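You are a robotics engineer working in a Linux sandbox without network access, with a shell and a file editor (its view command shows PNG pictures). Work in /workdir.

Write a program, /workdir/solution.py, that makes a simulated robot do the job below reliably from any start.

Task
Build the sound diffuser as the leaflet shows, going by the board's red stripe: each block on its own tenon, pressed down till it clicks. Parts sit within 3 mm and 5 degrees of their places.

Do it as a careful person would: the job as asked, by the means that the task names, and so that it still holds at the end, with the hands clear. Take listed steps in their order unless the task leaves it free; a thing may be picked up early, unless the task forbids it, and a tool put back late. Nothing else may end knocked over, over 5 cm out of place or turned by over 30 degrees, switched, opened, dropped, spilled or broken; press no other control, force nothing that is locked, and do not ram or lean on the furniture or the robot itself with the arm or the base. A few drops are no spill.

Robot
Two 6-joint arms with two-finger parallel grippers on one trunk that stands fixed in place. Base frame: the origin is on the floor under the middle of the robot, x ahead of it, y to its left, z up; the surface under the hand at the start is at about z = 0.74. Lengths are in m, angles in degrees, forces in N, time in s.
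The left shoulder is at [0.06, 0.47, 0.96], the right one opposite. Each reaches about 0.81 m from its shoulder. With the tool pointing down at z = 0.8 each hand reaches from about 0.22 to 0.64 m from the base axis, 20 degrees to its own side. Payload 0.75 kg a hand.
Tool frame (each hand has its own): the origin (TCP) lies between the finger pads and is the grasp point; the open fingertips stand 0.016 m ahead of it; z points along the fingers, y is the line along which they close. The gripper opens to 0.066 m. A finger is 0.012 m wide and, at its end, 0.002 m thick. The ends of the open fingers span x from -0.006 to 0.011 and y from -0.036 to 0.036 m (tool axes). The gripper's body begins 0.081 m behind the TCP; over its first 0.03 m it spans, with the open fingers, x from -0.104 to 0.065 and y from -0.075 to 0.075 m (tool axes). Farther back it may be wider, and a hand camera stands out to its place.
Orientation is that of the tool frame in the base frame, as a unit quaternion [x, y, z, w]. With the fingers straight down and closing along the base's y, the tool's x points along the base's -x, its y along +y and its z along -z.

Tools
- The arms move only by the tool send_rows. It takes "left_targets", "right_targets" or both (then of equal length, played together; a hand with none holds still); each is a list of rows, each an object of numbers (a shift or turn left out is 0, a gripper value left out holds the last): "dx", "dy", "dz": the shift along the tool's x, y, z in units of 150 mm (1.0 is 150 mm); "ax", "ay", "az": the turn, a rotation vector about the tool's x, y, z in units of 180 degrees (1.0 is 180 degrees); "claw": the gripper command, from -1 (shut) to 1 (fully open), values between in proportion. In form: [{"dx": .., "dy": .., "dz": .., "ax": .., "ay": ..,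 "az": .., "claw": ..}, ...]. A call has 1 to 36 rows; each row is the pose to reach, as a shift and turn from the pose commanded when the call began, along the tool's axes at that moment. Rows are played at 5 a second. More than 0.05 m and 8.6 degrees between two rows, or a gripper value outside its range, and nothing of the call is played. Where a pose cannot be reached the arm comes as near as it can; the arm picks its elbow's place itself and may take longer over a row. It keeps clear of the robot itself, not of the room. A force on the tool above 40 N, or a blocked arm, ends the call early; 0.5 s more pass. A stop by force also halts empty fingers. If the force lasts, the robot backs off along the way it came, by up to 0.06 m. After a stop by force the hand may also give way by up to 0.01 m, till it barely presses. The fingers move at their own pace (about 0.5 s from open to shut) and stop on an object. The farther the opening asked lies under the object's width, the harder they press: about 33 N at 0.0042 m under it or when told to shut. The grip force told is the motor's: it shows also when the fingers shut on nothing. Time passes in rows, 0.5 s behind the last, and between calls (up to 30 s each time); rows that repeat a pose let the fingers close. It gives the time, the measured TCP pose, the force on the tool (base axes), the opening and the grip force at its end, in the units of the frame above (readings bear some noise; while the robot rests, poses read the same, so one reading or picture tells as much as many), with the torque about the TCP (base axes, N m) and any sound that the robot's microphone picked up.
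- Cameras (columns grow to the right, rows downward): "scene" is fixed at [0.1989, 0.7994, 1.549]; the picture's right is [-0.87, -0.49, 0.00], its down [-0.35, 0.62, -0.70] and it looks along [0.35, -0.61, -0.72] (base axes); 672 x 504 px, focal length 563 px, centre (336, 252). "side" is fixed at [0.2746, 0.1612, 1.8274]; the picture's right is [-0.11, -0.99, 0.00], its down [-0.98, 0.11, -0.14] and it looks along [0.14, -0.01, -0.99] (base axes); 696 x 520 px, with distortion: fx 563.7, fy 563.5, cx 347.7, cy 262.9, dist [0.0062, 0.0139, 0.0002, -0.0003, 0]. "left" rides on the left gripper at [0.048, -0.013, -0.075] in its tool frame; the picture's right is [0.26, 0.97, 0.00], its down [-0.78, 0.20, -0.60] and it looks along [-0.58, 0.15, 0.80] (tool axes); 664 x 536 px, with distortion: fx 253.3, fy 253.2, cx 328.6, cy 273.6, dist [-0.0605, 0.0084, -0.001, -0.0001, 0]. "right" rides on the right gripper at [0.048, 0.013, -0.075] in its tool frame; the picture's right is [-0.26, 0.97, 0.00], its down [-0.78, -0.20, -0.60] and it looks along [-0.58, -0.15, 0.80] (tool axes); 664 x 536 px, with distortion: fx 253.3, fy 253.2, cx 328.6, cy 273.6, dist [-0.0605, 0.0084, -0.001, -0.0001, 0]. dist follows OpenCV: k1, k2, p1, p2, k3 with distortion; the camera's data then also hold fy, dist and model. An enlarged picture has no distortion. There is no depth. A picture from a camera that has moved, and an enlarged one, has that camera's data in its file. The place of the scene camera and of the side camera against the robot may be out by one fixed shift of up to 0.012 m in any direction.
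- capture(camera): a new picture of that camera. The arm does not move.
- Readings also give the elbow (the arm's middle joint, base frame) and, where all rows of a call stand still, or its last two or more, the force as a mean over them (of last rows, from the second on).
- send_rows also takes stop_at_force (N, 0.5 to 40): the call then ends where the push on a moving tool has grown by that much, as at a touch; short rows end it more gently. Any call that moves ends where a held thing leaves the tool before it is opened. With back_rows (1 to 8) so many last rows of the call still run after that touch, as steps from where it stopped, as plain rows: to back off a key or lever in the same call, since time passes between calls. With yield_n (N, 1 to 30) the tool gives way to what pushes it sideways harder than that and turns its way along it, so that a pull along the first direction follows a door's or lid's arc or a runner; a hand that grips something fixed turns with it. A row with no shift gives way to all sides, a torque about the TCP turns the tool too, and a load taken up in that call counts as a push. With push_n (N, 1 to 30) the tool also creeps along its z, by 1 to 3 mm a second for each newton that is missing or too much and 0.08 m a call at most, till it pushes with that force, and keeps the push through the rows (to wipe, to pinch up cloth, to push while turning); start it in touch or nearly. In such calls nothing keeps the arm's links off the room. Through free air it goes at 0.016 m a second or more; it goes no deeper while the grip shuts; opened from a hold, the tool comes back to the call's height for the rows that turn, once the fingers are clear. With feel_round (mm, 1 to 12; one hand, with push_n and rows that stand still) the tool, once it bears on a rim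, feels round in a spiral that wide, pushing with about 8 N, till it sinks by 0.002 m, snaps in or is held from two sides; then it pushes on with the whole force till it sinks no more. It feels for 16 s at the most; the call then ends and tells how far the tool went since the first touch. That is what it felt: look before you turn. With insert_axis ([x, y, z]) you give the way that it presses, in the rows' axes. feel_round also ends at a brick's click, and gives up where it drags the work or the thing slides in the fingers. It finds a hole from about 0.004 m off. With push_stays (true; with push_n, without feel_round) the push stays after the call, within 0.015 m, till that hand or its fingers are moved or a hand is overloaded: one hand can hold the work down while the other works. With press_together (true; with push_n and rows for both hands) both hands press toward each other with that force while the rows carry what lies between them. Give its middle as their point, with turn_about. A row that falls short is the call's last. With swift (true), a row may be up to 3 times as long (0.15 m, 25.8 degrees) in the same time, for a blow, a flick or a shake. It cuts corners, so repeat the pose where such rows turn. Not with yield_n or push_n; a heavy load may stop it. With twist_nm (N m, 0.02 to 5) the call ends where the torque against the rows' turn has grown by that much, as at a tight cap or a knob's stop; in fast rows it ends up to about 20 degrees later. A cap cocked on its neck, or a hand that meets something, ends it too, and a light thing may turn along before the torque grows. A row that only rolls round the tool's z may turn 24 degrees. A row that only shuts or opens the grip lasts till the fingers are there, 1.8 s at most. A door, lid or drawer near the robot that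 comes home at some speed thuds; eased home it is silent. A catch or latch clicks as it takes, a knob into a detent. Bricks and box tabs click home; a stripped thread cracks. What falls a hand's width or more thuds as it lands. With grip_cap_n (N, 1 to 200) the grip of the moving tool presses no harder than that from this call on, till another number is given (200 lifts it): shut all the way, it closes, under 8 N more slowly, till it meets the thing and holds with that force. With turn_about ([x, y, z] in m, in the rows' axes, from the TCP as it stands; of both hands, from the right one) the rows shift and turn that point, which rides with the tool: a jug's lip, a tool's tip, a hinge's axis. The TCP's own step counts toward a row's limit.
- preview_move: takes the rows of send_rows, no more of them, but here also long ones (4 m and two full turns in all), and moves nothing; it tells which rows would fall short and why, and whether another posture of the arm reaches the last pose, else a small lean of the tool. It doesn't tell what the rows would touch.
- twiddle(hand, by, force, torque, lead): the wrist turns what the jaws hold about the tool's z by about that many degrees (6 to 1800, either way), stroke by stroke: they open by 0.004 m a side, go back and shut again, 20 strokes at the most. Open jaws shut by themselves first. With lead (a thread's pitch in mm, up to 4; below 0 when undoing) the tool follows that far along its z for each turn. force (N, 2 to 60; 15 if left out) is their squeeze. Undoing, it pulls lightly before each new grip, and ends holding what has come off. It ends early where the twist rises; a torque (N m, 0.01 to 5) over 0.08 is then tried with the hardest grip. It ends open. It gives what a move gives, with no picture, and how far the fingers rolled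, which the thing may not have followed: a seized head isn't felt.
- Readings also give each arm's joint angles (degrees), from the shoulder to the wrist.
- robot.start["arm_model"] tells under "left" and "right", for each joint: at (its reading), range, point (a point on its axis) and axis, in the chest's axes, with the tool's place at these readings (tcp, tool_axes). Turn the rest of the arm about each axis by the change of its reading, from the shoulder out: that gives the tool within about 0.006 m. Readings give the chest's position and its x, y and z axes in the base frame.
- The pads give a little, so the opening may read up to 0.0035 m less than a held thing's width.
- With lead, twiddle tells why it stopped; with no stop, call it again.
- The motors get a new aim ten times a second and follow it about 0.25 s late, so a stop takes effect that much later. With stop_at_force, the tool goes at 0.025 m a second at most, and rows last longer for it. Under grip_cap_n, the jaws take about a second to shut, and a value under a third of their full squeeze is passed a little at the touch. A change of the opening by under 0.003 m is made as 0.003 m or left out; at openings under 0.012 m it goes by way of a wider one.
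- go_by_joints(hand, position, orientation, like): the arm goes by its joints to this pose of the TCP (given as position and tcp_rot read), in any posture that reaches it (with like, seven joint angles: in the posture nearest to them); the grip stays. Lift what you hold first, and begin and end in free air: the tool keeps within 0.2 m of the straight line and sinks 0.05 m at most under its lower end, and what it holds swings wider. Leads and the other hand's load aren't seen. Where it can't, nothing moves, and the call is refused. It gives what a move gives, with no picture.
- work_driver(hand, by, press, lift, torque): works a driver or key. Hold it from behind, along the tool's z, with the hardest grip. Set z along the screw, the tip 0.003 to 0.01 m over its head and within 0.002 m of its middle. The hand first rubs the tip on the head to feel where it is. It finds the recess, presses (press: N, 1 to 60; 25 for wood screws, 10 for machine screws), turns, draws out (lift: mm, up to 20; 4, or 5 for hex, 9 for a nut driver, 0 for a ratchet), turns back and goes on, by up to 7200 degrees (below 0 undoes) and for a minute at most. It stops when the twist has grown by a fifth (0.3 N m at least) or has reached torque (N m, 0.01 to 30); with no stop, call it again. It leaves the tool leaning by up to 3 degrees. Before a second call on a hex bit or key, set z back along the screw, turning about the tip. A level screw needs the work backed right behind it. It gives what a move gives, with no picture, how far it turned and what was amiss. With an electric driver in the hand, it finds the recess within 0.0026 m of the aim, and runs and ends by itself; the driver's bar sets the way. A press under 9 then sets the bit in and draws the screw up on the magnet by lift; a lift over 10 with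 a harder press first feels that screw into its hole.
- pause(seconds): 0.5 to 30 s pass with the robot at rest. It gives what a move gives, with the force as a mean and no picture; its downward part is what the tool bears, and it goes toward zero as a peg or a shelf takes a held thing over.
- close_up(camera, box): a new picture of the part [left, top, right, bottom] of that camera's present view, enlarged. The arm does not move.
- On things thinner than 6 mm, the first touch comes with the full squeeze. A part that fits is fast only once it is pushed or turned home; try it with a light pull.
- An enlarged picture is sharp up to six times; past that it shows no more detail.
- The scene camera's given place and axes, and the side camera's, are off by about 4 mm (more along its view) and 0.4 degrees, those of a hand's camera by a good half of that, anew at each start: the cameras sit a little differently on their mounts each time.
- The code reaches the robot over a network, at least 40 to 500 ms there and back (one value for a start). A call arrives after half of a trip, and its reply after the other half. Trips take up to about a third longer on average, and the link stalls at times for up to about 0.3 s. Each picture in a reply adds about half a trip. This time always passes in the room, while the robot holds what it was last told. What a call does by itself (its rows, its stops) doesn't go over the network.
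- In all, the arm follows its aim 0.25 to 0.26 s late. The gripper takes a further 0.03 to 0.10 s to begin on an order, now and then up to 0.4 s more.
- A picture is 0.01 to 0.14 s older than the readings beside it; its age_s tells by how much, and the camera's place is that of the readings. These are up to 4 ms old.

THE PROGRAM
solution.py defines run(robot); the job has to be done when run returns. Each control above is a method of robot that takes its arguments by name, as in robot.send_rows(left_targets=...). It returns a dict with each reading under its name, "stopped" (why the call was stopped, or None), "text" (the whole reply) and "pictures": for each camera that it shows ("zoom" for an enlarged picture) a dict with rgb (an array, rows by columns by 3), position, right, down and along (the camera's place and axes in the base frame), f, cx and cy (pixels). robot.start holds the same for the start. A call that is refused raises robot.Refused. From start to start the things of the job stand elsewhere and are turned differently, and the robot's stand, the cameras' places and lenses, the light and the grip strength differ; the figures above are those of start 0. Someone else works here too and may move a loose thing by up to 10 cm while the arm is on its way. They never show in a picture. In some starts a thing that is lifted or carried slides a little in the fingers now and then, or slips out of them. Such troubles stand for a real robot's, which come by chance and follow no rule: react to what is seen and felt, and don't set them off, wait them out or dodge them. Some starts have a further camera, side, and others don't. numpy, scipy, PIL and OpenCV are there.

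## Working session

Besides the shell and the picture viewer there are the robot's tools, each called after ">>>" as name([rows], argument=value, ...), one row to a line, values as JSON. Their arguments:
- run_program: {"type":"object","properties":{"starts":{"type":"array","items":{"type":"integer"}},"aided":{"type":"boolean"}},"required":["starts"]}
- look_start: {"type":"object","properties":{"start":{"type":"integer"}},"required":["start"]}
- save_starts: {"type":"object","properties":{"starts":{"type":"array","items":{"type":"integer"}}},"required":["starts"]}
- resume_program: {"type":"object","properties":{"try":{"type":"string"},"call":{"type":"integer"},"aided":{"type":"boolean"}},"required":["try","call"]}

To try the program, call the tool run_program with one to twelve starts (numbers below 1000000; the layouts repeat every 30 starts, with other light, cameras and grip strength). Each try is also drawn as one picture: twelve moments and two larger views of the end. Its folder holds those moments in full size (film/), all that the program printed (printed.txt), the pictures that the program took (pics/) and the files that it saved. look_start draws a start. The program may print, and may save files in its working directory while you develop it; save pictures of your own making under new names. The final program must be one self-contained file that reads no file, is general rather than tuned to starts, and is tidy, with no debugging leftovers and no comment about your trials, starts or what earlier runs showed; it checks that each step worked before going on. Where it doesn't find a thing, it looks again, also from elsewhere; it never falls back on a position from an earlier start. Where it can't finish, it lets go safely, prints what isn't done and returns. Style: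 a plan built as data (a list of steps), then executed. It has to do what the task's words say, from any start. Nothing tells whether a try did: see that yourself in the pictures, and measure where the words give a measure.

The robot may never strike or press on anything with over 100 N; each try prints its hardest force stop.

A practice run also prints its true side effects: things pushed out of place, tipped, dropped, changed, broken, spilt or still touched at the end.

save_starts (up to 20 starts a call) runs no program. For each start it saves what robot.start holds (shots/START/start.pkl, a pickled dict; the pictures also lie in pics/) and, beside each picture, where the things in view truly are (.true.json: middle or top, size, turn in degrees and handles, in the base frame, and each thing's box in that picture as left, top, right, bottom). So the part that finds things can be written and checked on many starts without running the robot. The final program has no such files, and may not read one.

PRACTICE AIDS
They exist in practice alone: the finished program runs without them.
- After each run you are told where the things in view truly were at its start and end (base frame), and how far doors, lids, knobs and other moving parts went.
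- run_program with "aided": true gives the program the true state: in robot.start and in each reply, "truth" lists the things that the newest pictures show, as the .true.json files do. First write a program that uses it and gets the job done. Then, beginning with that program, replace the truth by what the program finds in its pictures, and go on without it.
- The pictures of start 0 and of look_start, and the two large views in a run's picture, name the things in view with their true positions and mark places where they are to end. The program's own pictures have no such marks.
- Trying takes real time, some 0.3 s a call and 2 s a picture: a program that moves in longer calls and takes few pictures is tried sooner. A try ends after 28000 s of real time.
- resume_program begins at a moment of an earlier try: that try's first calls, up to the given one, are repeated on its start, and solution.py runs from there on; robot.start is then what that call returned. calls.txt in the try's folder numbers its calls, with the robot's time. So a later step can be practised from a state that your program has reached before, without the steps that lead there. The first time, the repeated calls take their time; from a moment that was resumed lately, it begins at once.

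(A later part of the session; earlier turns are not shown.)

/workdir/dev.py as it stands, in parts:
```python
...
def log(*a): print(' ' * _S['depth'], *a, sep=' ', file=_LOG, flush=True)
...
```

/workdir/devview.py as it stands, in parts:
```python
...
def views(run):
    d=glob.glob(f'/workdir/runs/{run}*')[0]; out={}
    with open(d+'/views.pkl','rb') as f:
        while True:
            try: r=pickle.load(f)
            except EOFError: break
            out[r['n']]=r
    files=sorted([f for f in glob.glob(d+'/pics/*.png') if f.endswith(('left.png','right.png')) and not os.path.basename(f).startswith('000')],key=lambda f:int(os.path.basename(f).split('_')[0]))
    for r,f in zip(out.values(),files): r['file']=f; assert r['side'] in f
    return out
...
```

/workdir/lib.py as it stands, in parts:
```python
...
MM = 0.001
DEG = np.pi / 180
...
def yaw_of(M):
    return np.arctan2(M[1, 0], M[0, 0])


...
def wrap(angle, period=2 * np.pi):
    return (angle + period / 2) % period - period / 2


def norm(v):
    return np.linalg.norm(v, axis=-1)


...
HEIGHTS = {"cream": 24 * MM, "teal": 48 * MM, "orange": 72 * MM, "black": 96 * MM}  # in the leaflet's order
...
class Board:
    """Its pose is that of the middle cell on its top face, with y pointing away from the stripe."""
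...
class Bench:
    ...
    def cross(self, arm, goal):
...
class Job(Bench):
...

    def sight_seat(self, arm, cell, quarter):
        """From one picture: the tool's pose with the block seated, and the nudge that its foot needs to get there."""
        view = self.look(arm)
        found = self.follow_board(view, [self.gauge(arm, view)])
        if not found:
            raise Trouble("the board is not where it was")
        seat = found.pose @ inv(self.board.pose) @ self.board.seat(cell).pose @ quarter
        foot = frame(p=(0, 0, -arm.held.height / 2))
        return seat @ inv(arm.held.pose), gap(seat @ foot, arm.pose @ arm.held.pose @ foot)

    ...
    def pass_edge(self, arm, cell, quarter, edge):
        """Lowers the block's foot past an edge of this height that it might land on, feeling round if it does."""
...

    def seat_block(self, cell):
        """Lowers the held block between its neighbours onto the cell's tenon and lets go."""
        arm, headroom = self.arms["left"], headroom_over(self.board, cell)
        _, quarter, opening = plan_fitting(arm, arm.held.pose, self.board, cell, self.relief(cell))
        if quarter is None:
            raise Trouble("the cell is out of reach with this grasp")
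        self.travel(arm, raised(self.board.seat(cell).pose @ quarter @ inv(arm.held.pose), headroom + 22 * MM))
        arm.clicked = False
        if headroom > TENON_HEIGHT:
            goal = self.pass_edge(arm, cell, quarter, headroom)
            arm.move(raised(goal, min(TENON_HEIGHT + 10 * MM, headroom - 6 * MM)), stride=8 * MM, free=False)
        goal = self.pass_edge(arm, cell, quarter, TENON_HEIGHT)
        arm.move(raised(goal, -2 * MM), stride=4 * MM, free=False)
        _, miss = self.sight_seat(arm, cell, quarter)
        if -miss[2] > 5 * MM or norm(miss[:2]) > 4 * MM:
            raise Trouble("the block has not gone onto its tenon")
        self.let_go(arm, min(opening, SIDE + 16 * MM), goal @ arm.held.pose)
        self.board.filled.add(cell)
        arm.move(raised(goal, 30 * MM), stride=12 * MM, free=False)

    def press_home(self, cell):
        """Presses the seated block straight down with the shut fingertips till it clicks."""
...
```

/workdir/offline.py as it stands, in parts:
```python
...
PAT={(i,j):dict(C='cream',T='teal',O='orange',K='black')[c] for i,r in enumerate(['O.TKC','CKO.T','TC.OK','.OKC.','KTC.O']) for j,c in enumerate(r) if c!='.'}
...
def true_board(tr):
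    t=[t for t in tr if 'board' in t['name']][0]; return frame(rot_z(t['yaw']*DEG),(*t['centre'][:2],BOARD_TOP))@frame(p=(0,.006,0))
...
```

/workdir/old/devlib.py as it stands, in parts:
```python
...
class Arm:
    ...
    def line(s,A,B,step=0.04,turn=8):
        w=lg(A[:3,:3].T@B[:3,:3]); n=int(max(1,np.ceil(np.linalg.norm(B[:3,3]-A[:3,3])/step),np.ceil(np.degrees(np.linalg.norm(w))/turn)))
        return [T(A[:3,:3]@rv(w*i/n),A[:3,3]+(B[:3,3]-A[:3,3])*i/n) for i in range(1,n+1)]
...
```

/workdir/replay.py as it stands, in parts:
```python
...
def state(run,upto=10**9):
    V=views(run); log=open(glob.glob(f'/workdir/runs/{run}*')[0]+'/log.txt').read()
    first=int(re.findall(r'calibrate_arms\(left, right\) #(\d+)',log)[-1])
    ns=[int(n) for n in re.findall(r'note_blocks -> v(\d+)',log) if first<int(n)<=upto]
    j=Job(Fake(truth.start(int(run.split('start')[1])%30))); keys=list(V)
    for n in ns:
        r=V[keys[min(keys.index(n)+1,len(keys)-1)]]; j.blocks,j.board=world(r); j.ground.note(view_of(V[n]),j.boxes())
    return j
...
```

```bash
cd /workdir && cat > seatlog.sh <<'E'
#!/bin/sh
# seatlog.sh RUN PATTERN [max lines]: the seat_block log that ends in the trouble
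python3 - "$@" <<'P'
import sys,re,glob
L=open(glob.glob(f'/workdir/runs/{sys.argv[1]}*')[0]+'/log.txt').read().split('\n')
e=[i for i,l in enumerate(L) if sys.argv[2] in l][0]; s=max(i for i in range(e) if 'seat_block(' in L[i])
out=[]
for l in L[s:e+1]:
    l=l.strip()
    if l.startswith('move'): l='mv z'+re.search(r', ([\d.]+)\] y',l)[1]+' '+l[l.index('off'):].replace(', ',' ')
    elif l.startswith('gauge'): l='g '+l[9:].replace(', ',' ')
    elif l.startswith('follow'): l='b '+l[20:].replace(', ',' ')
    elif l.startswith('sight'): l='s '+re.sub(' +',' ',l[l.rindex('['):])
    out.append(l)
print('\n'.join(out[:int(sys.argv[3]) if len(sys.argv)>3 else 40]))
P
E
chmod +x seatlog.sh; ./seatlog.sh 019_start7 'does not go down' 30; ./seatlog.sh 019_start16 'does not go down' 30;  ./seatlog.sh 019_start21 'does not go down' 30
```

```text
seat_block((2, 3)) #490 t621
mv z930.6 off[0.8 -0.6 0.8 -0.2 -0.1 -0.2] F[10.0 -10.0 -0.0] w34.0 #491
pass_edge(left, (2, 3), [[0.0, 0.0, 0.0] y180.0 t0.0], 0.072) #491 t623
g [[13.6 0.4 35.8] y90.6 t158.6] before0.00 sup0.77 fits27
b  [[349.6 297.8 760.2] y-84.2 t0.4] sup0.73 seen1896>
s [ 0.59 0.95 -97.12 1.12 -1.36 0.88])
mv z916.2 off[0.6 -1.0 0.4 -0.1 0.1 0.1] F[2.0 -1.0 6.0] w34.0 #493
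g [[13.6 0.4 35.8] y90.6 t158.6] before0.79 sup0.80 fits1
b  [[349.6 298.0 760.3] y-84.2 t0.5] sup0.72 seen1957>
s [ -0.39 1.5 -82.5 0.14 -0.1 -0.16])
mv z910.3 off[0.1 -0.8 1.2 -0.2 0.0 -0.0] F[1.0 -2.0 7.0] w34.0 #495
mv z900.3 off[-0.1 -0.6 1.1 -0.1 0.1 -0.1] F[1.0 -1.0 6.0] w34.0 #496
pass_edge -> [[353.0, 259.9, 834.3] y-173.7 t158.5]
mv z855.3 off[0.8 -0.0 0.1 0.1 -0.3 0.1] F[1.0 -4.0 7.0] w34.0 #497
pass_edge(left, (2, 3), [[0.0, 0.0, 0.0] y180.0 t0.0], 0.011) #497 t630
g [[13.6 0.4 35.8] y90.6 t158.6] before0.74 sup0.75 fits1
b  [[349.4 298.0 760.8] y-84.2 t0.3] sup0.68 seen1866>
s [ -1.08 0.17 -20.43 -0.3 0.18 -0.12])
mv z850.0 off[1.4 -0.2 0.2 0.0 -0.1 0.1] F[2.0 -3.0 6.0] w34.0 #499
mv z840.0 off[2.5 -0.6 4.4 -0.0 -0.6 0.1] F[0.0 -2.0 14.0] w34.0 #500
mv z856.0 off[0.9 0.3 0.1 0.1 -0.0 0.1] F[-3.0 2.0 -10.0] w34.0 #501
g [[13.6 0.4 35.8] y90.6 t158.6] before0.68 sup0.75 fits1
b  [[349.5 298.2 760.7] y-84.2 t0.3] sup0.69 seen1858>
s [ -0.56 -0.18 -21.37 -0.01 0.03 -0.11])
mv z849.9 off[1.3 -1.2 1.2 -0.1 -0.0 -0.2] F[2.0 -2.0 6.0] w34.0 #503
mv z839.9 off[3.3 -1.7 5.1 -0.1 -0.6 -0.6] F[1.0 -3.0 17.0] w34.0 #504
mv z855.9 off[1.4 0.1 -0.2 0.0 -0.3 -0.3] F[1.0 1.0 -13.0] w34.0 #505
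g [[15.2 0.2 34.0] y90.8 t156.0] before0.51 sup0.73 fits1
b  [[349.5 298.0 760.9] y-84.2 t0.3] sup0.68 seen1804>
s [ 2.39 -0.04 -22.01 -0.5 -2.39 0.18])
seat_block((1, 2)) #491 t703
mv z904.5 off[1.3 4.8 -0.0 -0.3 0.1 -0.1] F[12.0 -8.0 -3.0] w33.9 #492
pass_edge(left, (1, 2), [[0.0, 0.0, 0.0] y0.0 t0.0], 0.048) #492 t708
g [[6.7 -0.4 36.6] y-179.9 t170.1] before0.00 sup0.86 fits1
b  [[357.4 221.6 761.0] y4.9 t0.7] sup0.79 seen1929>
s [ -2.94 -6.21 -70.63 -0.1 -0.52 0.04])
mv z892.0 off[3.6 1.7 2.1 -0.3 -0.2 0.1] F[2.0 -0.0 6.0] w33.9 #494
g [[6.7 -0.4 36.6] y-179.9 t170.1] before0.88 sup0.88 fits1
b  [[357.6 221.7 761.3] y4.9 t0.6] sup0.78 seen1934>
s [ -3.69 -1.17 -59.8 0.21 0.42 -0.02])
mv z892.2 off[1.1 -0.3 1.0 -0.2 -0.3 0.1] F[2.0 1.0 4.0] w33.9 #496
g [[6.7 -0.4 36.6] y-179.9 t170.1] before0.85 sup0.85 fits1
b  [[357.5 222.0 761.2] y4.9 t0.6] sup0.79 seen1968>
s [ -1.55 1.07 -58.98 0.19 0.32 -0.04])
mv z886.1 off[1.0 -1.1 1.0 -0.1 -0.1 0.0] F[2.0 -1.0 5.0] w33.9 #498
mv z876.1 off[0.5 -1.1 0.3 -0.2 -0.0 0.1] F[1.0 -0.0 4.0] w33.9 #499
pass_edge -> [[354.3, 259.9, 834.1] y-174.9 t169.8]
mv z855.1 off[-0.5 -0.8 0.2 -0.2 0.1 -0.0] F[1.0 -1.0 6.0] w33.9 #500
pass_edge(left, (1, 2), [[0.0, 0.0, 0.0] y0.0 t0.0], 0.011) #500 t716
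g [[6.7 -0.4 36.6] y-179.9 t170.1] before0.85 sup0.85 fits1
b  [[357.6 222.6 761.3] y4.9 t0.5] sup0.76 seen1899>
s [ 0.7 1.51 -21.14 0.28 -0.06 0.14])
mv z849.3 off[-0.0 -0.3 -0.3 0.2 0.1 -0.2] F[-0.0 0.0 5.0] w33.9 #502
mv z839.3 off[2.0 -0.8 3.2 0.1 -0.3 -0.5] F[-1.0 2.0 16.0] w33.9 #503
mv z855.3 off[-0.9 -0.5 -3.2 0.1 0.3 -0.3] F[1.0 -1.0 -11.0] w33.9 #504
g [[6.7 -0.4 36.6] y-179.9 t170.1] before0.80 sup0.84 fits1
b  [[357.3 222.3 760.9] y4.9 t0.5] sup0.75 seen1858>
s [ 1.05 -0.07 -18.42 -0.18 -0.27 0.25])
mv z848.8 off[0.1 -1.3 0.4 -0.3 -0.0 0.1] F[-0.0 -1.0 6.0] w33.9 #506
mv z838.8 off[2.5 -2.0 5.2 -0.4 -0.6 -0.0] F[-3.0 2.0 18.0] w34.2 #507
seat_block((4, 1)) #421 t539
mv z857.5 off[-0.8 -0.8 1.8 0.0 -0.3 0.1] F[9.0 -13.0 -3.0] w33.9 #422
pass_edge(left, (4, 1), [[0.0, 0.0, 0.0] y90.0 t0.0], 0.024) #422 t540
g [[5.7 0.1 23.9] y0.2 t175.4] before0.00 sup0.70 fits27
b  [[330.6 200.6 761.3] y15.1 t0.2] sup0.73 seen1584>
s [ 0.66 0.15 -49.47 0.44 -0.07 0.14])
mv z843.9 off[-0.8 -0.4 0.9 0.2 0.1 -0.2] F[0.0 2.0 5.0] w33.9 #424
g [[5.7 0.1 23.9] y0.2 t175.4] before0.66 sup0.66 fits1
b  [[330.7 200.5 761.6] y15.1 t0.3] sup0.75 seen1516>
s [ 1.23 0.25 -34.81 -0.2 -0.08 0.23])
mv z838.2 off[1.8 -1.3 0.9 -0.1 -0.1 0.2] F[2.0 -4.0 4.0] w33.9 #426
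mv z828.2 off[0.4 -0.9 0.6 -0.1 -0.1 0.1] F[3.0 -2.0 5.0] w33.9 #427
pass_edge -> [[314.9, 115.9, 810.2] y105.3 t175.2]
mv z828.2 off[-0.1 -0.6 0.5 -0.0 0.1 0.2] F[1.0 -1.0 -1.0] w33.9 #428
pass_edge(left, (4, 1), [[0.0, 0.0, 0.0] y90.0 t0.0], 0.011) #428 t546
g [[5.7 0.1 23.9] y0.2 t175.4] before0.72 sup0.72 fits1
b  [[330.8 200.6 761.4] y15.1 t0.4] sup0.74 seen1351>
s [ 0.37 0.97 -18.89 0.03 -0.07 -0.1 ])
mv z825.2 off[-0.0 -0.7 -1.1 0.1 0.1 0.0] F[0.0 -1.0 5.0] w33.9 #430
mv z815.2 off[0.2 -0.9 3.3 -0.0 0.1 0.0] F[2.0 -2.0 10.0] w33.9 #431
mv z831.2 off[-0.3 -0.7 -3.3 0.3 0.3 0.1] F[-1.0 2.0 -8.0] w33.9 #432
g [[5.7 0.1 23.9] y0.2 t175.4] before0.68 sup0.67 fits1
b  [[330.7 200.7 761.4] y15.1 t0.4] sup0.75 seen1345>
s [ 0.53 0.65 -17.88 -0.29 -0.15 -0.07])
mv z825.2 off[0.1 -1.4 -0.8 -0.1 -0.1 -0.1] F[2.0 -4.0 5.0] w33.9 #434
mv z815.2 off[0.4 -0.9 3.1 -0.1 -0.1 -0.1] F[-1.0 -2.0 11.0] w33.9 #435
mv z831.2 off[0.4 -1.2 -2.2 0.2 0.1 0.5] F[-0.0 3.0 -9.0] w33.9 #436
g [[5.7 0.1 23.9] y0.2 t175.4] before0.70 sup0.71 fits1
b  [[331.1 200.8 761.3] y15.1 t0.4] sup0.74 seen1357>
s [ -0.12 0.94 -19.17 -0.12 -0.1 -0.47])
```

```bash
cd /workdir && cat > t6.py <<'E'
from devview import *
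import re
run=sys.argv[1]; V=views(run); L=open(glob.glob(f'runs/{run}*')[0]+'/log.txt').read().split('\n')
lo,hi=int(sys.argv[2]),int(sys.argv[3]); n=0
for l in L:
    m=re.search(r'#(\d+)',l)
    if m: n=int(m[1])
    if not lo<=n<=hi: continue
    if 'seat_block(' in l: cell=eval(re.search(r'\((\(.*?\))',l)[1]); print(l.strip())
    if 'sight_seat' in l:
        r=V[n+1]; tr=r['truth']; tr=tr['things'] if isinstance(tr,dict) else tr
        hb=r['pose']@r['held'][1]; TB=true_board(tr); t=min([t for t in tr if 'block' in t['name']],key=lambda t:norm(np.array(t['centre'])-hb[:3,3]))
        seat=Board(TB,PAT).seat(cell).at
        e=np.array(re.search(r'\[([^\[]*)\]\)',l)[1].split(),float); h=HEIGHTS[PAT[cell]]/2/MM
        mid=e[:3]+np.cross(e[3:]*DEG,[0,0,h])
        print(n+1,'est foot',e[:2],'est mid',mid,'true mid',(seat-t['centre'])/MM,'tilt est %.1f true'%norm(e[3:5]),t['tilt'],'yaw',e[5],wrap((yaw_of(TB)/DEG-t['yaw'])*DEG,np.pi/2)/DEG)
    if 'move' in l and re.search(r'F\[.*, (1\d|2\d)\.0\] w',l): print('      pushed',l[l.index('off'):])
E
python3 t6.py 019_start21 421 465
```

```text
seat_block((4, 1)) #421 t539
423 est foot [0.66 0.15] est mid [  0.63  -0.03 -49.47] true mid [ -0.45   0.07 -51.  ] tilt est 0.4 true 1 yaw 0.14 0.0
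425 est foot [1.23 0.25] est mid [  1.2    0.33 -34.81] true mid [  0.55   0.07 -36.  ] tilt est 0.2 true 1 yaw 0.23 0.0
429 est foot [0.37 0.97] est mid [  0.34   0.96 -18.89] true mid [ -0.45   1.07 -20.  ] tilt est 0.1 true 1 yaw -0.1 -1.0000000000000013
      pushed off[0.2, -0.9, 3.3, -0.0, 0.1, 0.0] F[2.0, -2.0, 10.0] w33.9 #431
433 est foot [0.53 0.65] est mid [  0.47   0.77 -17.88] true mid [ -0.45   1.07 -19.  ] tilt est 0.3 true 1 yaw -0.07 -1.0000000000000013
      pushed off[0.4, -0.9, 3.1, -0.1, -0.1, -0.1] F[-1.0, -2.0, 11.0] w33.9 #435
437 est foot [-0.12  0.94] est mid [ -0.16   0.99 -19.17] true mid [ -0.45   1.07 -20.  ] tilt est 0.2 true 1 yaw -0.47 -1.0000000000000013
      pushed off[1.0, -2.2, 3.4, -0.4, -0.0, 0.2] F[-3.0, 1.0, 10.0] w33.9 #439
441 est foot [-0.45 -0.25] est mid [ -0.51  -0.17 -20.05] true mid [ -1.45   0.07 -22.  ] tilt est 0.2 true 1 yaw -0.03 -1.0000000000000013
      pushed off[0.5, -3.0, 3.8, -0.3, -0.1, 0.0] F[1.0, -3.0, 12.0] w33.9 #443
445 est foot [-1.01  2.25] est mid [ -1.1    2.33 -18.67] true mid [ -1.45   2.07 -20.  ] tilt est 0.3 true 3 yaw -0.22 -1.0000000000000013
      pushed off[1.5, -2.7, 4.6, -0.4, -0.3, -0.1] F[-2.0, 3.0, 12.0] w33.9 #447
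449 est foot [-0.73 -1.  ] est mid [ -0.8   -0.85 -19.28] true mid [ -1.45  -0.93 -21.  ] tilt est 0.4 true 3 yaw -0.34 -1.0000000000000013
      pushed off[-0.5, -2.0, 4.4, -0.3, -0.1, 0.2] F[1.0, -2.0, 12.0] w33.9 #451
453 est foot [2.11 0.75] est mid [  2.06   0.87 -20.6 ] true mid [  1.55   1.07 -22.  ] tilt est 0.3 true 3 yaw 0.06 -1.0000000000000013
      pushed off[1.6, -1.4, 4.7, -0.2, -0.2, -0.2] F[4.0, -4.0, 15.0] w33.9 #455
457 est foot [ 0.64 -1.78] est mid [  0.73  -1.78 -18.54] true mid [  0.55  -1.93 -20.  ] tilt est 0.2 true 3 yaw 0.15 -1.0000000000000013
      pushed off[0.9, -1.3, 3.8, -0.0, -0.1, 0.1] F[1.0, -3.0, 11.0] w33.9 #459
```

```bash
cd /workdir && cat > seats.py <<'E'
import re,glob,sys,numpy as np
np.set_printoptions(precision=1,suppress=True,linewidth=200)
def seats(pattern):
  for f in sorted(glob.glob(f'/workdir/runs/{pattern}*/log.txt')):
    cur=None
    for l in open(f):
        l=l.strip()
        if l.startswith('seat_block('): cur=dict(run=f.split('/')[3],cell=l[11:17],n=int(re.search(r'#(\d+)',l)[1]),tries={},miss=None,edge=None,g=[],ok=None); mv=[]
        if cur is None: continue
        if l.startswith('pass_edge('): cur['edge']=float(re.search(r', ([\d.]+)\) #',l)[1]); mv=[]
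        if l.startswith('gauge'): cur['g'].append(l[9:])
        if l.startswith('move'):
            z=float(re.search(r', ([\d.]+)\] y',l)[1]); yaw=float(re.search(r'\] y([-\d.]+)',l)[1]); off=np.array(eval(re.search(r'off(\[.*?\])',l)[1])); F=eval(re.search(r'F(\[.*?\])',l)[1])
            if mv and abs(mv[-1][0]-z-10)<.15 and cur['edge'] and prev.startswith('move'): cur['tries'].setdefault(cur['edge'],[]).append((mv[-1][1],off,F,yaw))
            mv.append((z,off))
        if l.startswith('sight_seat'): cur['miss']=np.array(re.search(r'\[([^\[]*)\]\)',l)[1].split(),float)
        if l.startswith('press_home('): cur['ok']=True; yield cur; cur=None
        elif l.startswith('!! seat_block'): cur['ok']=False; yield cur; cur=None
        prev=l
if __name__=='__main__':
    S=list(seats(sys.argv[1]))
    from collections import Counter
    print('tenon tries',Counter(len(s['tries'].get(.011,[])) for s in S if s['ok']),'edge tries',Counter(len(v) for s in S for k,v in s['tries'].items() if k>.011),'failed',sum(not s['ok'] for s in S))
    M=np.array([s['miss'] for s in S if s['ok']]); print('final miss mean',M.mean(0),'sd',M.std(0))
    for s in S:
        T=s['tries'].get(.011,[])
        if len(T)>1 or not s['ok']:
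            print(s['run'],s['cell'],s['n'],s['ok'],'yaw',T and T[0][3],'final',s['miss'],s['g'][0][:60] if s['g'] else '')
            if '-v' in sys.argv:
              for a,b,F,_ in T[:4]: print('     ',a[:3],b[:3],F[2])
    W=np.array([t[0] for s in S for t in s['tries'].get(.011,[])[:1]]); print('waypoint off',W.mean(0),W.std(0))
E
python3 seats.py 019 -v
```

```text
tenon tries Counter({1: 81, 2: 12, 5: 5, 3: 4, 4: 2, 6: 1}) edge tries Counter({1: 85, 2: 1}) failed 5
final miss mean [-0.4  0.5 -0.5  0.1  0.1  0. ] sd [0.5 0.5 0.4 0.3 0.3 0.2]
019_start0 (1, 0) 137 True yaw 175.9 final [ 0.4  0.2 -0.7 -0.2  0.2 -0. ] [[3.3, 0.1, 13.8] y179.9 t174.7] before0.00 sup0.79 fits27
      [-0.1  0.  -0.8] [ 0.4 -0.2  3.7] 16.0
      [0.9 0.1 1.1] [ 0.6 -0.1  3.7] 17.0
      [ 0.7  0.1 -0.6] [ 1.1 -0.1  0.5] 6.0
019_start1 (2, 1) 199 True yaw 87.5 final [-0.3  0.3 -0.5  0.1  0.1  0.1] [[4.2, 0.2, 13.3] y179.9 t175.2] before0.00 sup0.81 fits27
      [ 0.6 -0.8  0. ] [ 1.3 -0.4  4.2] 18.0
      [1.4 0.9 0.1] [ 0.8  0.4 -0.1] 4.0
019_start1 (0, 2) 323 True yaw 87.5 final [-0.1  0.7 -0.3  0.2 -0.   0.1] [[1.5, 0.2, 23.9] y90.1 t179.6] before0.00 sup0.81 fits1
      [ 0.4  0.7 -1. ] [0.5 0.8 5.5] 14.0
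      [0.5 0.1 1. ] [ 0.5 -0.1 -1.1] 5.0
019_start1 (2, 0) 456 True yaw 176.8 final [-0.4  0.1 -0.3  0.1  0.1  0.2] [[5.1, 0.1, 23.6] y-90.6 t176.0] before0.00 sup0.72 fits27
      [ 0.7 -0.8  1.2] [-0.7  0.9  5.4] 18.0
      [-0.7  1.4 -0.6] [0.6 0.1 0.3] 6.0
019_start1 (4, 4) 713 True yaw 87.6 final [ 0.4  1.7 -1.2  0.4  0.  -0. ] [[7.2, 0.3, 34.9] y0.2 t174.5] before0.00 sup0.74 fits27
      [ 1.  -1.3 -0.7] [ 2.7 -4.5  7.1] 27.0
      [ 0.5 -0.8 -0.1] [-0.1 -0.2 -0.4] 7.0
019_start1 (4, 0) 907 True yaw 177.1 final [-2.7 -0.1 -0.6  0.3  0.5  0.2] [[11.0, 0.1, 48.2] y89.9 t170.0] before0.00 sup0.84 fits1
      [-0.  -1.5  0.6] [ 2.1 -2.2  5.8] 17.0
      [ 0.8 -0.7  0.4] [ 3.1 -2.2  6.2] 17.0
      [ 1.5 -0.3  2. ] [ 2.4 -0.5  6.1] 14.0
      [ 0.4 -2.1  1. ] [ 1.5 -1.6  6.1] 17.0
019_start16 (0, 4) 95 True yaw -175.0 final [-0.4  0.2  0.   0.3  0.4 -0. ] [[3.1, -0.4, 14.3] y-179.9 t179.1] before0.00 sup0.86 fits1
      [ 0.2  0.5 -0.2] [ 0.7 -0.4  3.9] 15.0
      [ 0.3 -1.  -0.1] [ 1.3 -1.6  5.7] 14.0
      [ 0.7 -1.5  1.1] [ 0.5 -1.5  5.1] 15.0
      [ 1.1 -1.5  0.8] [ 0.4 -0.6  4.9] 19.0
019_start16 (4, 2) 250 True yaw -175.2 final [-0.1  0.3 -0.9 -0.2 -0.2 -0.1] [[2.5, -0.4, 15.7] y-90.2 t180.0] before0.00 sup0.79 fits27
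      [ 1.1 -1.   0.2] [ 1.1 -0.5  4.6] 16.0
      [-0.7  1.  -0.2] [ 0.3  0.5 -0.6] 6.0
019_start16 (4, 1) 405 True yaw -174.6 final [-1.1  0.7 -0.8 -0.1 -0.1 -0.1] [[1.8, -0.5, 22.5] y-89.5 t179.7] before0.00 sup0.83 fits1
      [ 1.6 -0.7  0.1] [ 2.3 -1.1  5.2] 19.0
      [-0.3  0.3 -2.4] [ 1.2 -0.4 -0.6] 5.0
019_start16 (0, 0) 439 True yaw -85.0 final [-0.2  1.9 -0.   0.1  0.2  0. ] [[2.1, -0.4, 38.9] y90.0 t179.8] before0.00 sup0.82 fits1
      [2.  1.1 0.5] [ 4.  -0.1  4.7] 22.0
      [1.3 0.7 0. ] [ 2.8 -1.7  5.2] 21.0
      [1.8 1.1 0.3] [ 3.3 -1.   5.7] 25.0
      [ 1.   0.8 -1.5] [ 1.9 -2.1  5. ] 24.0
019_start16 (1, 2) 491 False yaw -174.9 final [  2.1   1.2 -18.2  -0.3  -0.2  -0.3] [[6.7, -0.4, 36.6] y-179.9 t170.1] before0.00 sup0.86 fits1
      [-0.  -0.3 -0.3] [ 2.  -0.8  3.2] 16.0
      [ 0.1 -1.3  0.4] [ 2.5 -2.   5.2] 18.0
      [ 1.5 -3.1  0.9] [ 3.4 -4.2  5.3] 18.0
      [-1.  -1.  -0.8] [ 1.  -2.4  5.3] 15.0
019_start16 (1, 2) 565 True yaw -175.0 final [-0.8  0.2 -0.5  0.1  0.2  0.2] [[2.9, -0.5, 36.1] y-180.0 t179.6] before0.00 sup0.86 fits1
      [ 0.1  0.8 -0. ] [ 0.9 -0.2  2.9] 4.0
      [ 1.4 -0.1  0.9] [1.1 0.3 0.7] 6.0
019_start16 (1, 1) 766 False yaw -175.0 final [ 2.9  0.9 -5.  -0.9 -7.3  0.1] [[11.8, -0.0, 44.7] y179.8 t170.1] before0.00 sup0.75 fits27
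      [ 3.5 -0.9  6.8] [ 5.  -1.3 11.1] 26.0
      [ 2.6 -0.9  3.3] [ 2.6 -1.  -1.1] 5.0
019_start16 (1, 1) 815 True yaw -175.0 final [-1.   1.2 -0.1  0.1  0.3 -0.1] [[2.7, -0.2, 48.9] y-89.9 t179.6] before0.00 sup0.76 fits27
      [ 0.4 -1.   0.5] [ 1.7 -2.1  5. ] 18.0
      [ 0.5 -0.7  0.2] [ 0.9 -0.8  1.8] 6.0
019_start2 (4, 2) 237 True yaw 93.5 final [-0.3  0.3 -0.6  0.2  0.2 -0.1] [[3.0, 0.5, 15.3] y90.0 t175.3] before0.00 sup0.77 fits27
      [ 1.2 -0.9  0.2] [ 0.7 -1.1  3.7] 15.0
      [ 0.7 -0.6  0.5] [ 0.3 -1.   3.5] 11.0
      [1.7 0.6 0.6] [2.2 0.2 5.3] 18.0
      [ 1.1 -1.2  0.7] [ 0.8 -1.   5.5] 14.0
019_start2 (1, 1) 667 False yaw 93.9 final [ -3.    1.4 -23.    0.4   0.5   0.3] [[8.9, 0.2, 46.4] y90.4 t170.1] before0.00 sup0.75 fits27
      [ 1.6 -3.2  7.8] [ 1.2 -7.  16.4] 28.0
019_start21 (1, 0) 120 True yaw 105.2 final [ 0.   0.3 -0.4  0.3  0.  -0. ] [[1.6, 0.3, 13.4] y180.0 t175.6] before0.00 sup0.75 fits27
      [ 1.5 -0.3  1.2] [ 0.4 -0.1  2.8] 17.0
      [ 0.2  1.1 -1.3] [0.4 0.  0.2] 5.0
019_start21 (3, 3) 196 True yaw 104.9 final [ 0.2 -0.1 -0.7  0.2  0.1 -0.4] [[4.7, 0.3, 15.5] y89.7 t175.0] before0.00 sup0.75 fits27
      [ 0.7 -0.5 -1.2] [ 1.3 -0.4  3.9] 11.0
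      [ 1.6 -1.5  0.9] [ 1.2 -1.3  5.2] 12.0
      [ 3.3 -0.1  3.5] [ 0.3 -1.   2. ] 6.0
019_start21 (4, 2) 249 True yaw -164.9 final [-0.1  0.4 -1.4  0.1 -0.1 -0.2] [[2.7, 0.1, 15.2] y90.0 t175.6] before0.00 sup0.80 fits27
      [ 0.2 -0.4 -0. ] [-0.2 -0.3  4.6] 11.0
      [-0.6  1.1  0.7] [ 0.5 -0.2  1.7] 7.0
019_start21 (4, 1) 421 False yaw 105.3 final [  0.6  -1.8 -18.5   0.    0.2   0.1] [[5.7, 0.1, 23.9] y0.2 t175.4] before0.00 sup0.70 fits27
      [-0.  -0.7 -1.1] [ 0.2 -0.9  3.3] 10.0
      [ 0.1 -1.4 -0.8] [ 0.4 -0.9  3.1] 11.0
      [ 0.8 -2.1  0.8] [ 1.  -2.2  3.4] 10.0
      [-0.2 -1.9 -0.1] [ 0.5 -3.   3.8] 12.0
019_start21 (0, 0) 515 True yaw 15.4 final [-0.2  0.1  0.3 -0.1 -0.1  0.1] [[1.7, 0.0, 36.3] y-179.8 t179.6] before0.00 sup0.73 fits27
      [ 0.9 -0.5 -0.7] [ 1.3 -1.8  6.2] 26.0
      [-1.  -1.4 -1.9] [ 0.3 -2.5  6.5] 31.0
      [ 0.3 -1.6 -0.8] [ 0.1 -1.3 -0. ] 5.0
019_start21 (3, 1) 645 True yaw 104.6 final [-0.3  1.6 -0.7  0.2  0.4 -0.3] [[4.6, 0.1, 37.7] y89.6 t174.4] before0.00 sup0.71 fits27
      [-1.5 -0.4 -0.9] [-0.1 -2.3  5. ] 16.0
      [-1.6 -1.5  1.6] [-1.4 -1.7  5.1] 16.0
      [-1.9 -2.1  1.6] [-1.4 -3.   4.8] 17.0
      [-1.4 -0.3  2.4] [-1.  -0.9  5.3] 14.0
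019_start21 (1, 1) 776 True yaw 105.0 final [-0.3  0.9 -0.2  0.1  0.2  0.1] [[9.2, 0.1, 47.1] y180.0 t169.7] before0.00 sup0.80 fits27
      [ 0.3 -0.8  2.1] [-0.5 -0.2  4.9] 18.0
      [-0.5  0.2  2.2] [ 0.1 -0.  -0.2] 7.0
019_start21 (2, 4) 812 True yaw 105.1 final [-1.7  2.6 -0.4  0.6  0.5 -0.1] [[15.2, 0.7, 45.1] y179.7 t159.7] before0.00 sup0.79 fits27
      [ 0.8 -1.5 -0.9] [ 2.4 -3.   4.1] 12.0
      [ 0.6 -1.2 -1. ] [ 0.7 -1.9  0.6] 3.0
019_start21 (3, 2) 901 True yaw 105.3 final [-0.2  2.1 -0.3  0.2  0.2  0.1] [[6.1, -0.3, 51.3] y90.2 t174.8] before0.00 sup0.75 fits27
      [-0.1 -0.6  1. ] [-1.7  1.5  4.6] 15.0
      [-0.2 -0.1 -0.3] [-0.7  0.6  2.7] 7.0
      [ 0.  -0.5  2.1] [-1.4  1.   4.3] 14.0
      [0.4 0.4 0.8] [-0.6  1.1  2.2] 4.0
019_start7 (1, 4) 286 True yaw -174.2 final [-0.4  0.1 -0.4 -0.2  0.1 -0. ] [[1.9, 0.4, 25.2] y89.9 t179.6] before0.00 sup0.85 fits1
      [ 1.2 -0.5 -1.3] [ 1.3 -0.2  3.7] 11.0
      [ 0.2 -0.9 -0.3] [1.1 0.1 3.3] 15.0
      [ 0.2  0.8 -0.4] [1.7 0.3 0.4] 6.0
019_start7 (1, 2) 439 True yaw -174.6 final [-1.6  0.3 -0.8  0.2  0.2  0.1] [[7.0, 0.3, 37.8] y89.6 t169.9] before0.00 sup0.80 fits1
      [ 0.5 -1.   1.4] [ 2.5 -1.7  5.4] 17.0
      [ 0.7 -1.6  1.6] [ 2.4 -1.8  5.3] 18.0
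      [ 0.7 -1.9  0.9] [ 2.  -2.5  5.2] 16.0
      [0.6 0.2 0.6] [ 1.1 -0.5  4.2] 15.0
019_start7 (2, 3) 490 False yaw -173.7 final [  1.7  -0.4 -21.8   0.    0.2   0.1] [[13.6, 0.4, 35.8] y90.6 t158.6] before0.00 sup0.77 fits27
      [ 1.4 -0.2  0.2] [ 2.5 -0.6  4.4] 14.0
      [ 1.3 -1.2  1.2] [ 3.3 -1.7  5.1] 17.0
      [ 0.2 -1.2  0.4] [ 2.  -1.9  6.1] 16.0
      [ 0.8 -0.2  1.6] [ 3.  -1.1  5.1] 15.0
019_start7 (0, 3) 682 True yaw -173.9 final [-0.5  0.4 -0.2 -0.  -0.   0.2] [[2.1, 0.1, 47.7] y-89.8 t179.3] before0.00 sup0.86 fits1
      [-1.5 -0.2  0.4] [-1.6 -0.1  4.8] 15.0
      [-0.5  0.2 -0. ] [-0.8  0.1  4.5] 16.0
      [-1.2 -0.6 -0. ] [-1.6 -0.2  4.5] 16.0
      [-0.4 -0.2 -1.4] [-0.8 -0.1 -0.6] 5.0
waypoint off [ 0.1 -0.2  0.  -0.  -0.  -0. ] [0.8 0.8 1.2 0.2 0.2 0.2]
```

```bash
cd /workdir && cat > t7.py <<'E'
from seats import *
from collections import defaultdict
PAT={(i,j):c for i,r in enumerate(['O.TKC','CKO.T','TC.OK','.OKC.','KTC.O']) for j,c in enumerate(r)}
S=[s for s in seats(sys.argv[1]) if s['ok']]
def tool(v,yaw): c,s=np.cos(np.radians(yaw)),np.sin(np.radians(yaw)); return np.array([c*v[0]+s*v[1],-s*v[0]+c*v[1]])
D=defaultdict(list)
for s in S:
    T=s['tries'][.011]; 
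    if len(T)>1: continue
    m=np.r_[tool(s['miss'],T[0][3]),tool(s['miss'][3:],T[0][3]),s['miss'][2]]
    D[s['run']].append(m); D[PAT[eval(s['cell'])]].append(m)
for k,v in sorted(D.items()): print(k,len(v),np.mean(v,0).round(2).tolist(),np.std(v,0).round(2).tolist())
# persistence of the arm's miss between descents
A=np.array([np.r_[t[0][:3],t[1][:3]] for s in S for k,v in s['tries'].items() if k>.011 for t in v if t[1][2]<2.5])
print('edge: sd',A.std(0),'mean',A.mean(0),'corr',[round(np.corrcoef(A[:,i],A[:,i+3])[0,1],2) for i in range(3)])
B=np.array([np.r_[v[-1][1][:3],s['tries'][.011][0][0][:3]] for s in S for k,v in s['tries'].items() if k>.011])
print('edge end vs tenon waypoint',B.std(0),[round(np.corrcoef(B[:,i],B[:,i+3])[0,1],2) for i in range(3)])
E
python3 t7.py 019
```

```text
019_start0 17 [0.45, -0.05, -0.01, -0.17, -0.51] [0.42, 0.38, 0.19, 0.19, 0.4]
019_start1 14 [0.63, -0.1, -0.02, -0.14, -0.53] [0.57, 0.32, 0.15, 0.16, 0.4]
019_start16 11 [0.73, 0.11, 0.05, -0.08, -0.49] [0.79, 0.53, 0.17, 0.15, 0.33]
019_start2 14 [0.39, 0.15, -0.02, -0.32, -0.51] [0.44, 0.3, 0.2, 0.58, 0.47]
019_start21 10 [0.57, -0.08, 0.07, -0.12, -0.26] [0.49, 0.37, 0.22, 0.22, 0.36]
019_start7 15 [0.43, -0.03, 0.06, -0.23, -0.7] [0.33, 0.4, 0.11, 0.57, 0.26]
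C 22 [0.1, 0.04, 0.01, -0.16, -0.67] [0.28, 0.27, 0.16, 0.48, 0.31]
K 15 [0.93, -0.2, 0.01, -0.14, -0.47] [0.66, 0.54, 0.17, 0.11, 0.25]
O 24 [0.62, 0.04, 0.02, -0.21, -0.54] [0.5, 0.43, 0.18, 0.2, 0.52]
T 20 [0.57, 0.05, 0.04, -0.21, -0.34] [0.26, 0.28, 0.2, 0.52, 0.33]
edge: sd [0.7 0.6 1.  0.6 0.7 0.7] mean [ 0.  -0.1 -0.1  0.  -0.  -0.2] corr [np.float64(0.36), np.float64(0.42), np.float64(0.22)]
edge end vs tenon waypoint [0.6 0.7 0.7 0.7 0.7 0.8] [np.float64(0.32), np.float64(0.19), np.float64(0.28)]
```

```bash
cd /workdir && cat >> t7.py <<'E'
import cv2
im=np.full((400,1200,3),255,np.uint8)
for s in seats(sys.argv[1]):
    T=s['tries'].get(.011,[]); k='CTOK'.index(PAT[eval(s['cell'])])
    for i,t in enumerate(T[:2]):
        v=tool(t[0],t[3]); z=t[1][2]
        cv2.circle(im,(int(150+300*k+v[0]*50),int(200-v[1]*50)),4,(0,160,0) if z<2.5 else (0,140,255) if z<4.5 else (0,0,255),-1 if i==0 else 1)
for k in range(4):
    cv2.rectangle(im,(100+300*k,150),(200+300*k,250),(0,0,0)); cv2.line(im,(300*k,0),(300*k,400),(0,0,0))
cv2.imwrite('view/m.png',im)
E
python3 t7.py 019 >/dev/null
```

```text
(no output)
```

View /workdir/view/m.png

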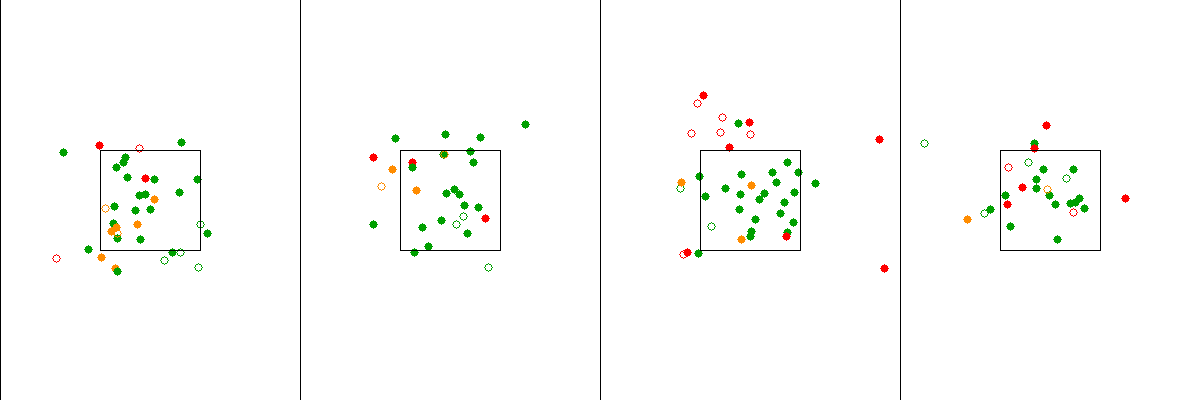

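```bash
cd /workdir && ./seatlog.sh 019_start2 'cannot be lined' 44 | grep -v '^b '; ./seatlog.sh 019_start16 'has not gone' 44 | grep -v '^b '; python3 t4.py 019_start2 669 675 | tail -1
```

```text
seat_block((1, 1)) #667 t892
mv z952.8 off[-0.2 0.2 1.1 0.1 -0.1 0.0] F[-4.0 6.0 -1.0] w34.1 #668
pass_edge(left, (1, 1), [[0.0, 0.0, 0.0] y-90.0 t0.0], 0.072) #668 t896
g [[8.9 0.2 46.4] y90.4 t170.1] before0.00 sup0.75 fits27
s [ 2.55 0.48 -97.65 -0.01 -1.27 0.98])
mv z938.3 off[-0.1 1.3 0.6 -0.0 0.2 -0.0] F[2.0 -1.0 6.0] w34.1 #670
g [[8.9 0.2 46.4] y90.4 t170.1] before0.75 sup0.75 fits1
s [ 0.33 -1.5 -82.23 -0.05 -0.1 -0.18])
mv z933.0 off[0.6 0.1 -0.7 0.0 -0.1 -0.1] F[0.0 -2.0 5.0] w34.1 #672
mv z923.0 off[0.0 0.9 -0.9 -0.0 -0.1 -0.3] F[1.0 -1.0 6.0] w34.1 #673
pass_edge -> [[281.3, 125.2, 857.0] y94.1 t169.9]
mv z878.0 off[1.0 -1.0 1.4 -0.1 -0.3 -0.0] F[1.0 -1.0 12.0] w34.1 #674
pass_edge(left, (1, 1), [[0.0, 0.0, 0.0] y-90.0 t0.0], 0.011) #674 t903
g [[8.9 0.2 46.4] y90.4 t170.1] before0.73 sup0.76 fits1
s [ -2.25 0.25 -22.78 0.19 0.36 -0.22])
mv z871.7 off[1.6 -3.2 7.8 -1.0 -0.5 -0.0] F[-0.0 0.0 18.0] w34.1 #676
mv z861.7 off[1.2 -7.0 16.4 -2.2 -1.0 0.1] F[-2.0 1.0 28.0] w34.1 #677
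mv z877.7 off[1.5 -2.4 0.4 -0.3 -0.0 0.0] F[-8.0 10.0 -1.0] w34.1 #678
g [[10.0 1.0 44.4] y89.9 t168.3] before0.56 sup0.66 fits1
s [ -2.98 -0.29 -23.53 -1.46 1.39 -0.76])
mv z875.7 off[2.5 -0.8 2.0 -0.3 -0.6 0.1] F[10.0 -14.0 -2.0] w34.1 #680
g [[10.0 1.0 44.4] y89.9 t168.3] before0.75 sup0.75 fits1
s [ -3.58 1.63 -23.09 0.37 0.58 -0.12])
mv z875.7 off[2.6 -0.8 2.0 -0.4 -0.6 -0.3] F[2.0 2.0 9.0] w34.1 #682
g [[10.0 1.0 44.4] y89.9 t168.3] before0.66 sup0.65 fits1
s [ -3.4 1.57 -23.05 0.42 0.58 0.27])
mv z875.8 off[2.2 -0.7 1.9 -0.3 -0.5 0.1] F[1.0 2.0 8.0] w34.1 #684
g [[10.0 1.0 44.4] y89.9 t168.3] before0.66 sup0.64 fits1
s [ -3.11 1.52 -23.02 0.35 0.44 -0.14])
mv z875.8 off[2.2 -0.9 1.8 -0.3 -0.5 -0.3] F[6.0 -5.0 13.0] w34.1 #686
g [[10.0 1.0 44.4] y89.9 t168.3] before0.68 sup0.68 fits1
s [ -3.03 1.44 -22.98 0.39 0.53 0.28])
mv z875.9 off[1.9 -0.4 1.5 -0.2 -0.4 -0.2] F[1.0 2.0 5.0] w34.1 #688
!! pass_edge the block cannot be lined up with its tenon
seat_block((1, 1)) #766 t1068
mv z952.0 off[0.4 -0.3 3.0 -0.2 -0.4 0.4] F[10.0 -8.0 0.0] w34.2 #767
pass_edge(left, (1, 1), [[0.0, 0.0, 0.0] y0.0 t0.0], 0.072) #767 t1071
g [[11.8 -0.0 44.7] y179.8 t170.1] before0.00 sup0.75 fits27
s [ -2.7 -1.02 -99.86 -0.93 0.17 -0.44])
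mv z936.9 off[2.0 0.0 1.8 0.1 -0.2 0.3] F[-1.0 -1.0 6.0] w34.2 #769
g [[11.8 -0.0 44.7] y179.8 t170.1] before0.78 sup0.78 fits1
s [ -1.49 0.02 -83.5 -0.11 0.04 -0.24])
mv z931.0 off[-0.1 -0.5 0.2 0.0 0.1 0.3] F[2.0 1.0 6.0] w34.2 #771
mv z921.0 off[0.4 -0.7 0.3 -0.3 0.0 0.2] F[0.0 -2.0 6.0] w34.2 #772
pass_edge -> [[320.5, 257.2, 855.0] y-175.1 t169.8]
mv z876.0 off[1.8 -0.7 2.1 -0.4 -0.1 -0.2] F[-1.0 -1.0 15.0] w34.2 #773
pass_edge(left, (1, 1), [[0.0, 0.0, 0.0] y0.0 t0.0], 0.011) #773 t1078
g [[11.8 -0.0 44.7] y179.8 t170.1] before0.83 sup0.85 fits1
s [ -1.57 2.1 -23.26 0.34 0.07 0.23])
mv z870.0 off[3.5 -0.9 6.8 -0.8 -0.8 0.3] F[-1.0 0.0 23.0] w34.2 #775
mv z860.0 off[5.0 -1.3 11.1 -1.0 -1.4 0.4] F[-6.0 9.0 26.0] w34.2 #776
mv z876.0 off[0.1 1.1 -4.4 0.0 0.2 0.2] F[2.0 0.0 -11.0] w34.2 #777
g [[14.0 -0.5 41.5] y-179.8 t168.9] before0.31 sup0.53 fits27
s [ 3.4 0.09 -20.08 0.59 -1.21 0.26])
mv z873.1 off[1.9 -0.4 0.5 -0.6 -0.3 0.3] F[4.0 -2.0 -0.0] w34.2 #779
g [[14.0 -0.5 41.5] y-179.8 t168.9] before0.57 sup0.59 fits1
s [ -2.36 1.86 -21.51 0.67 0.18 -0.23])
mv z873.0 off[1.7 -0.2 0.6 -0.4 -0.4 0.3] F[-1.0 3.0 2.0] w34.2 #781
g [[14.0 -0.5 41.5] y-179.8 t168.9] before0.55 sup0.62 fits1
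s [ -2.32 1.14 -21.3 0.41 0.39 -0.31])
mv z867.2 off[2.6 -0.9 3.3 -0.4 -0.5 0.1] F[-2.0 2.0 16.0] w34.2 #783
mv z857.2 off[2.6 -1.0 -1.1 -0.3 -0.4 0.2] F[2.0 0.0 5.0] w34.2 #784
pass_edge -> [[322.5, 258.2, 852.2] y-174.8 t168.6]
mv z850.2 off[4.1 -1.3 4.6 -0.5 -1.0 -0.0] F[1.0 1.0 22.0] w34.2 #785
g [[14.7 -0.0 39.3] y180.0 t160.6] before0.30 sup0.44 fits3
s [ 2.89 0.89 -5.01 -0.87 -7.35 0.11])
!! seat_block the block has not gone onto its tenon
675 est [-36.91  34.74  71.07] tilt 0.7 true [ 1.   37.03 36.  ] 0 [0.762, 0.834]
```

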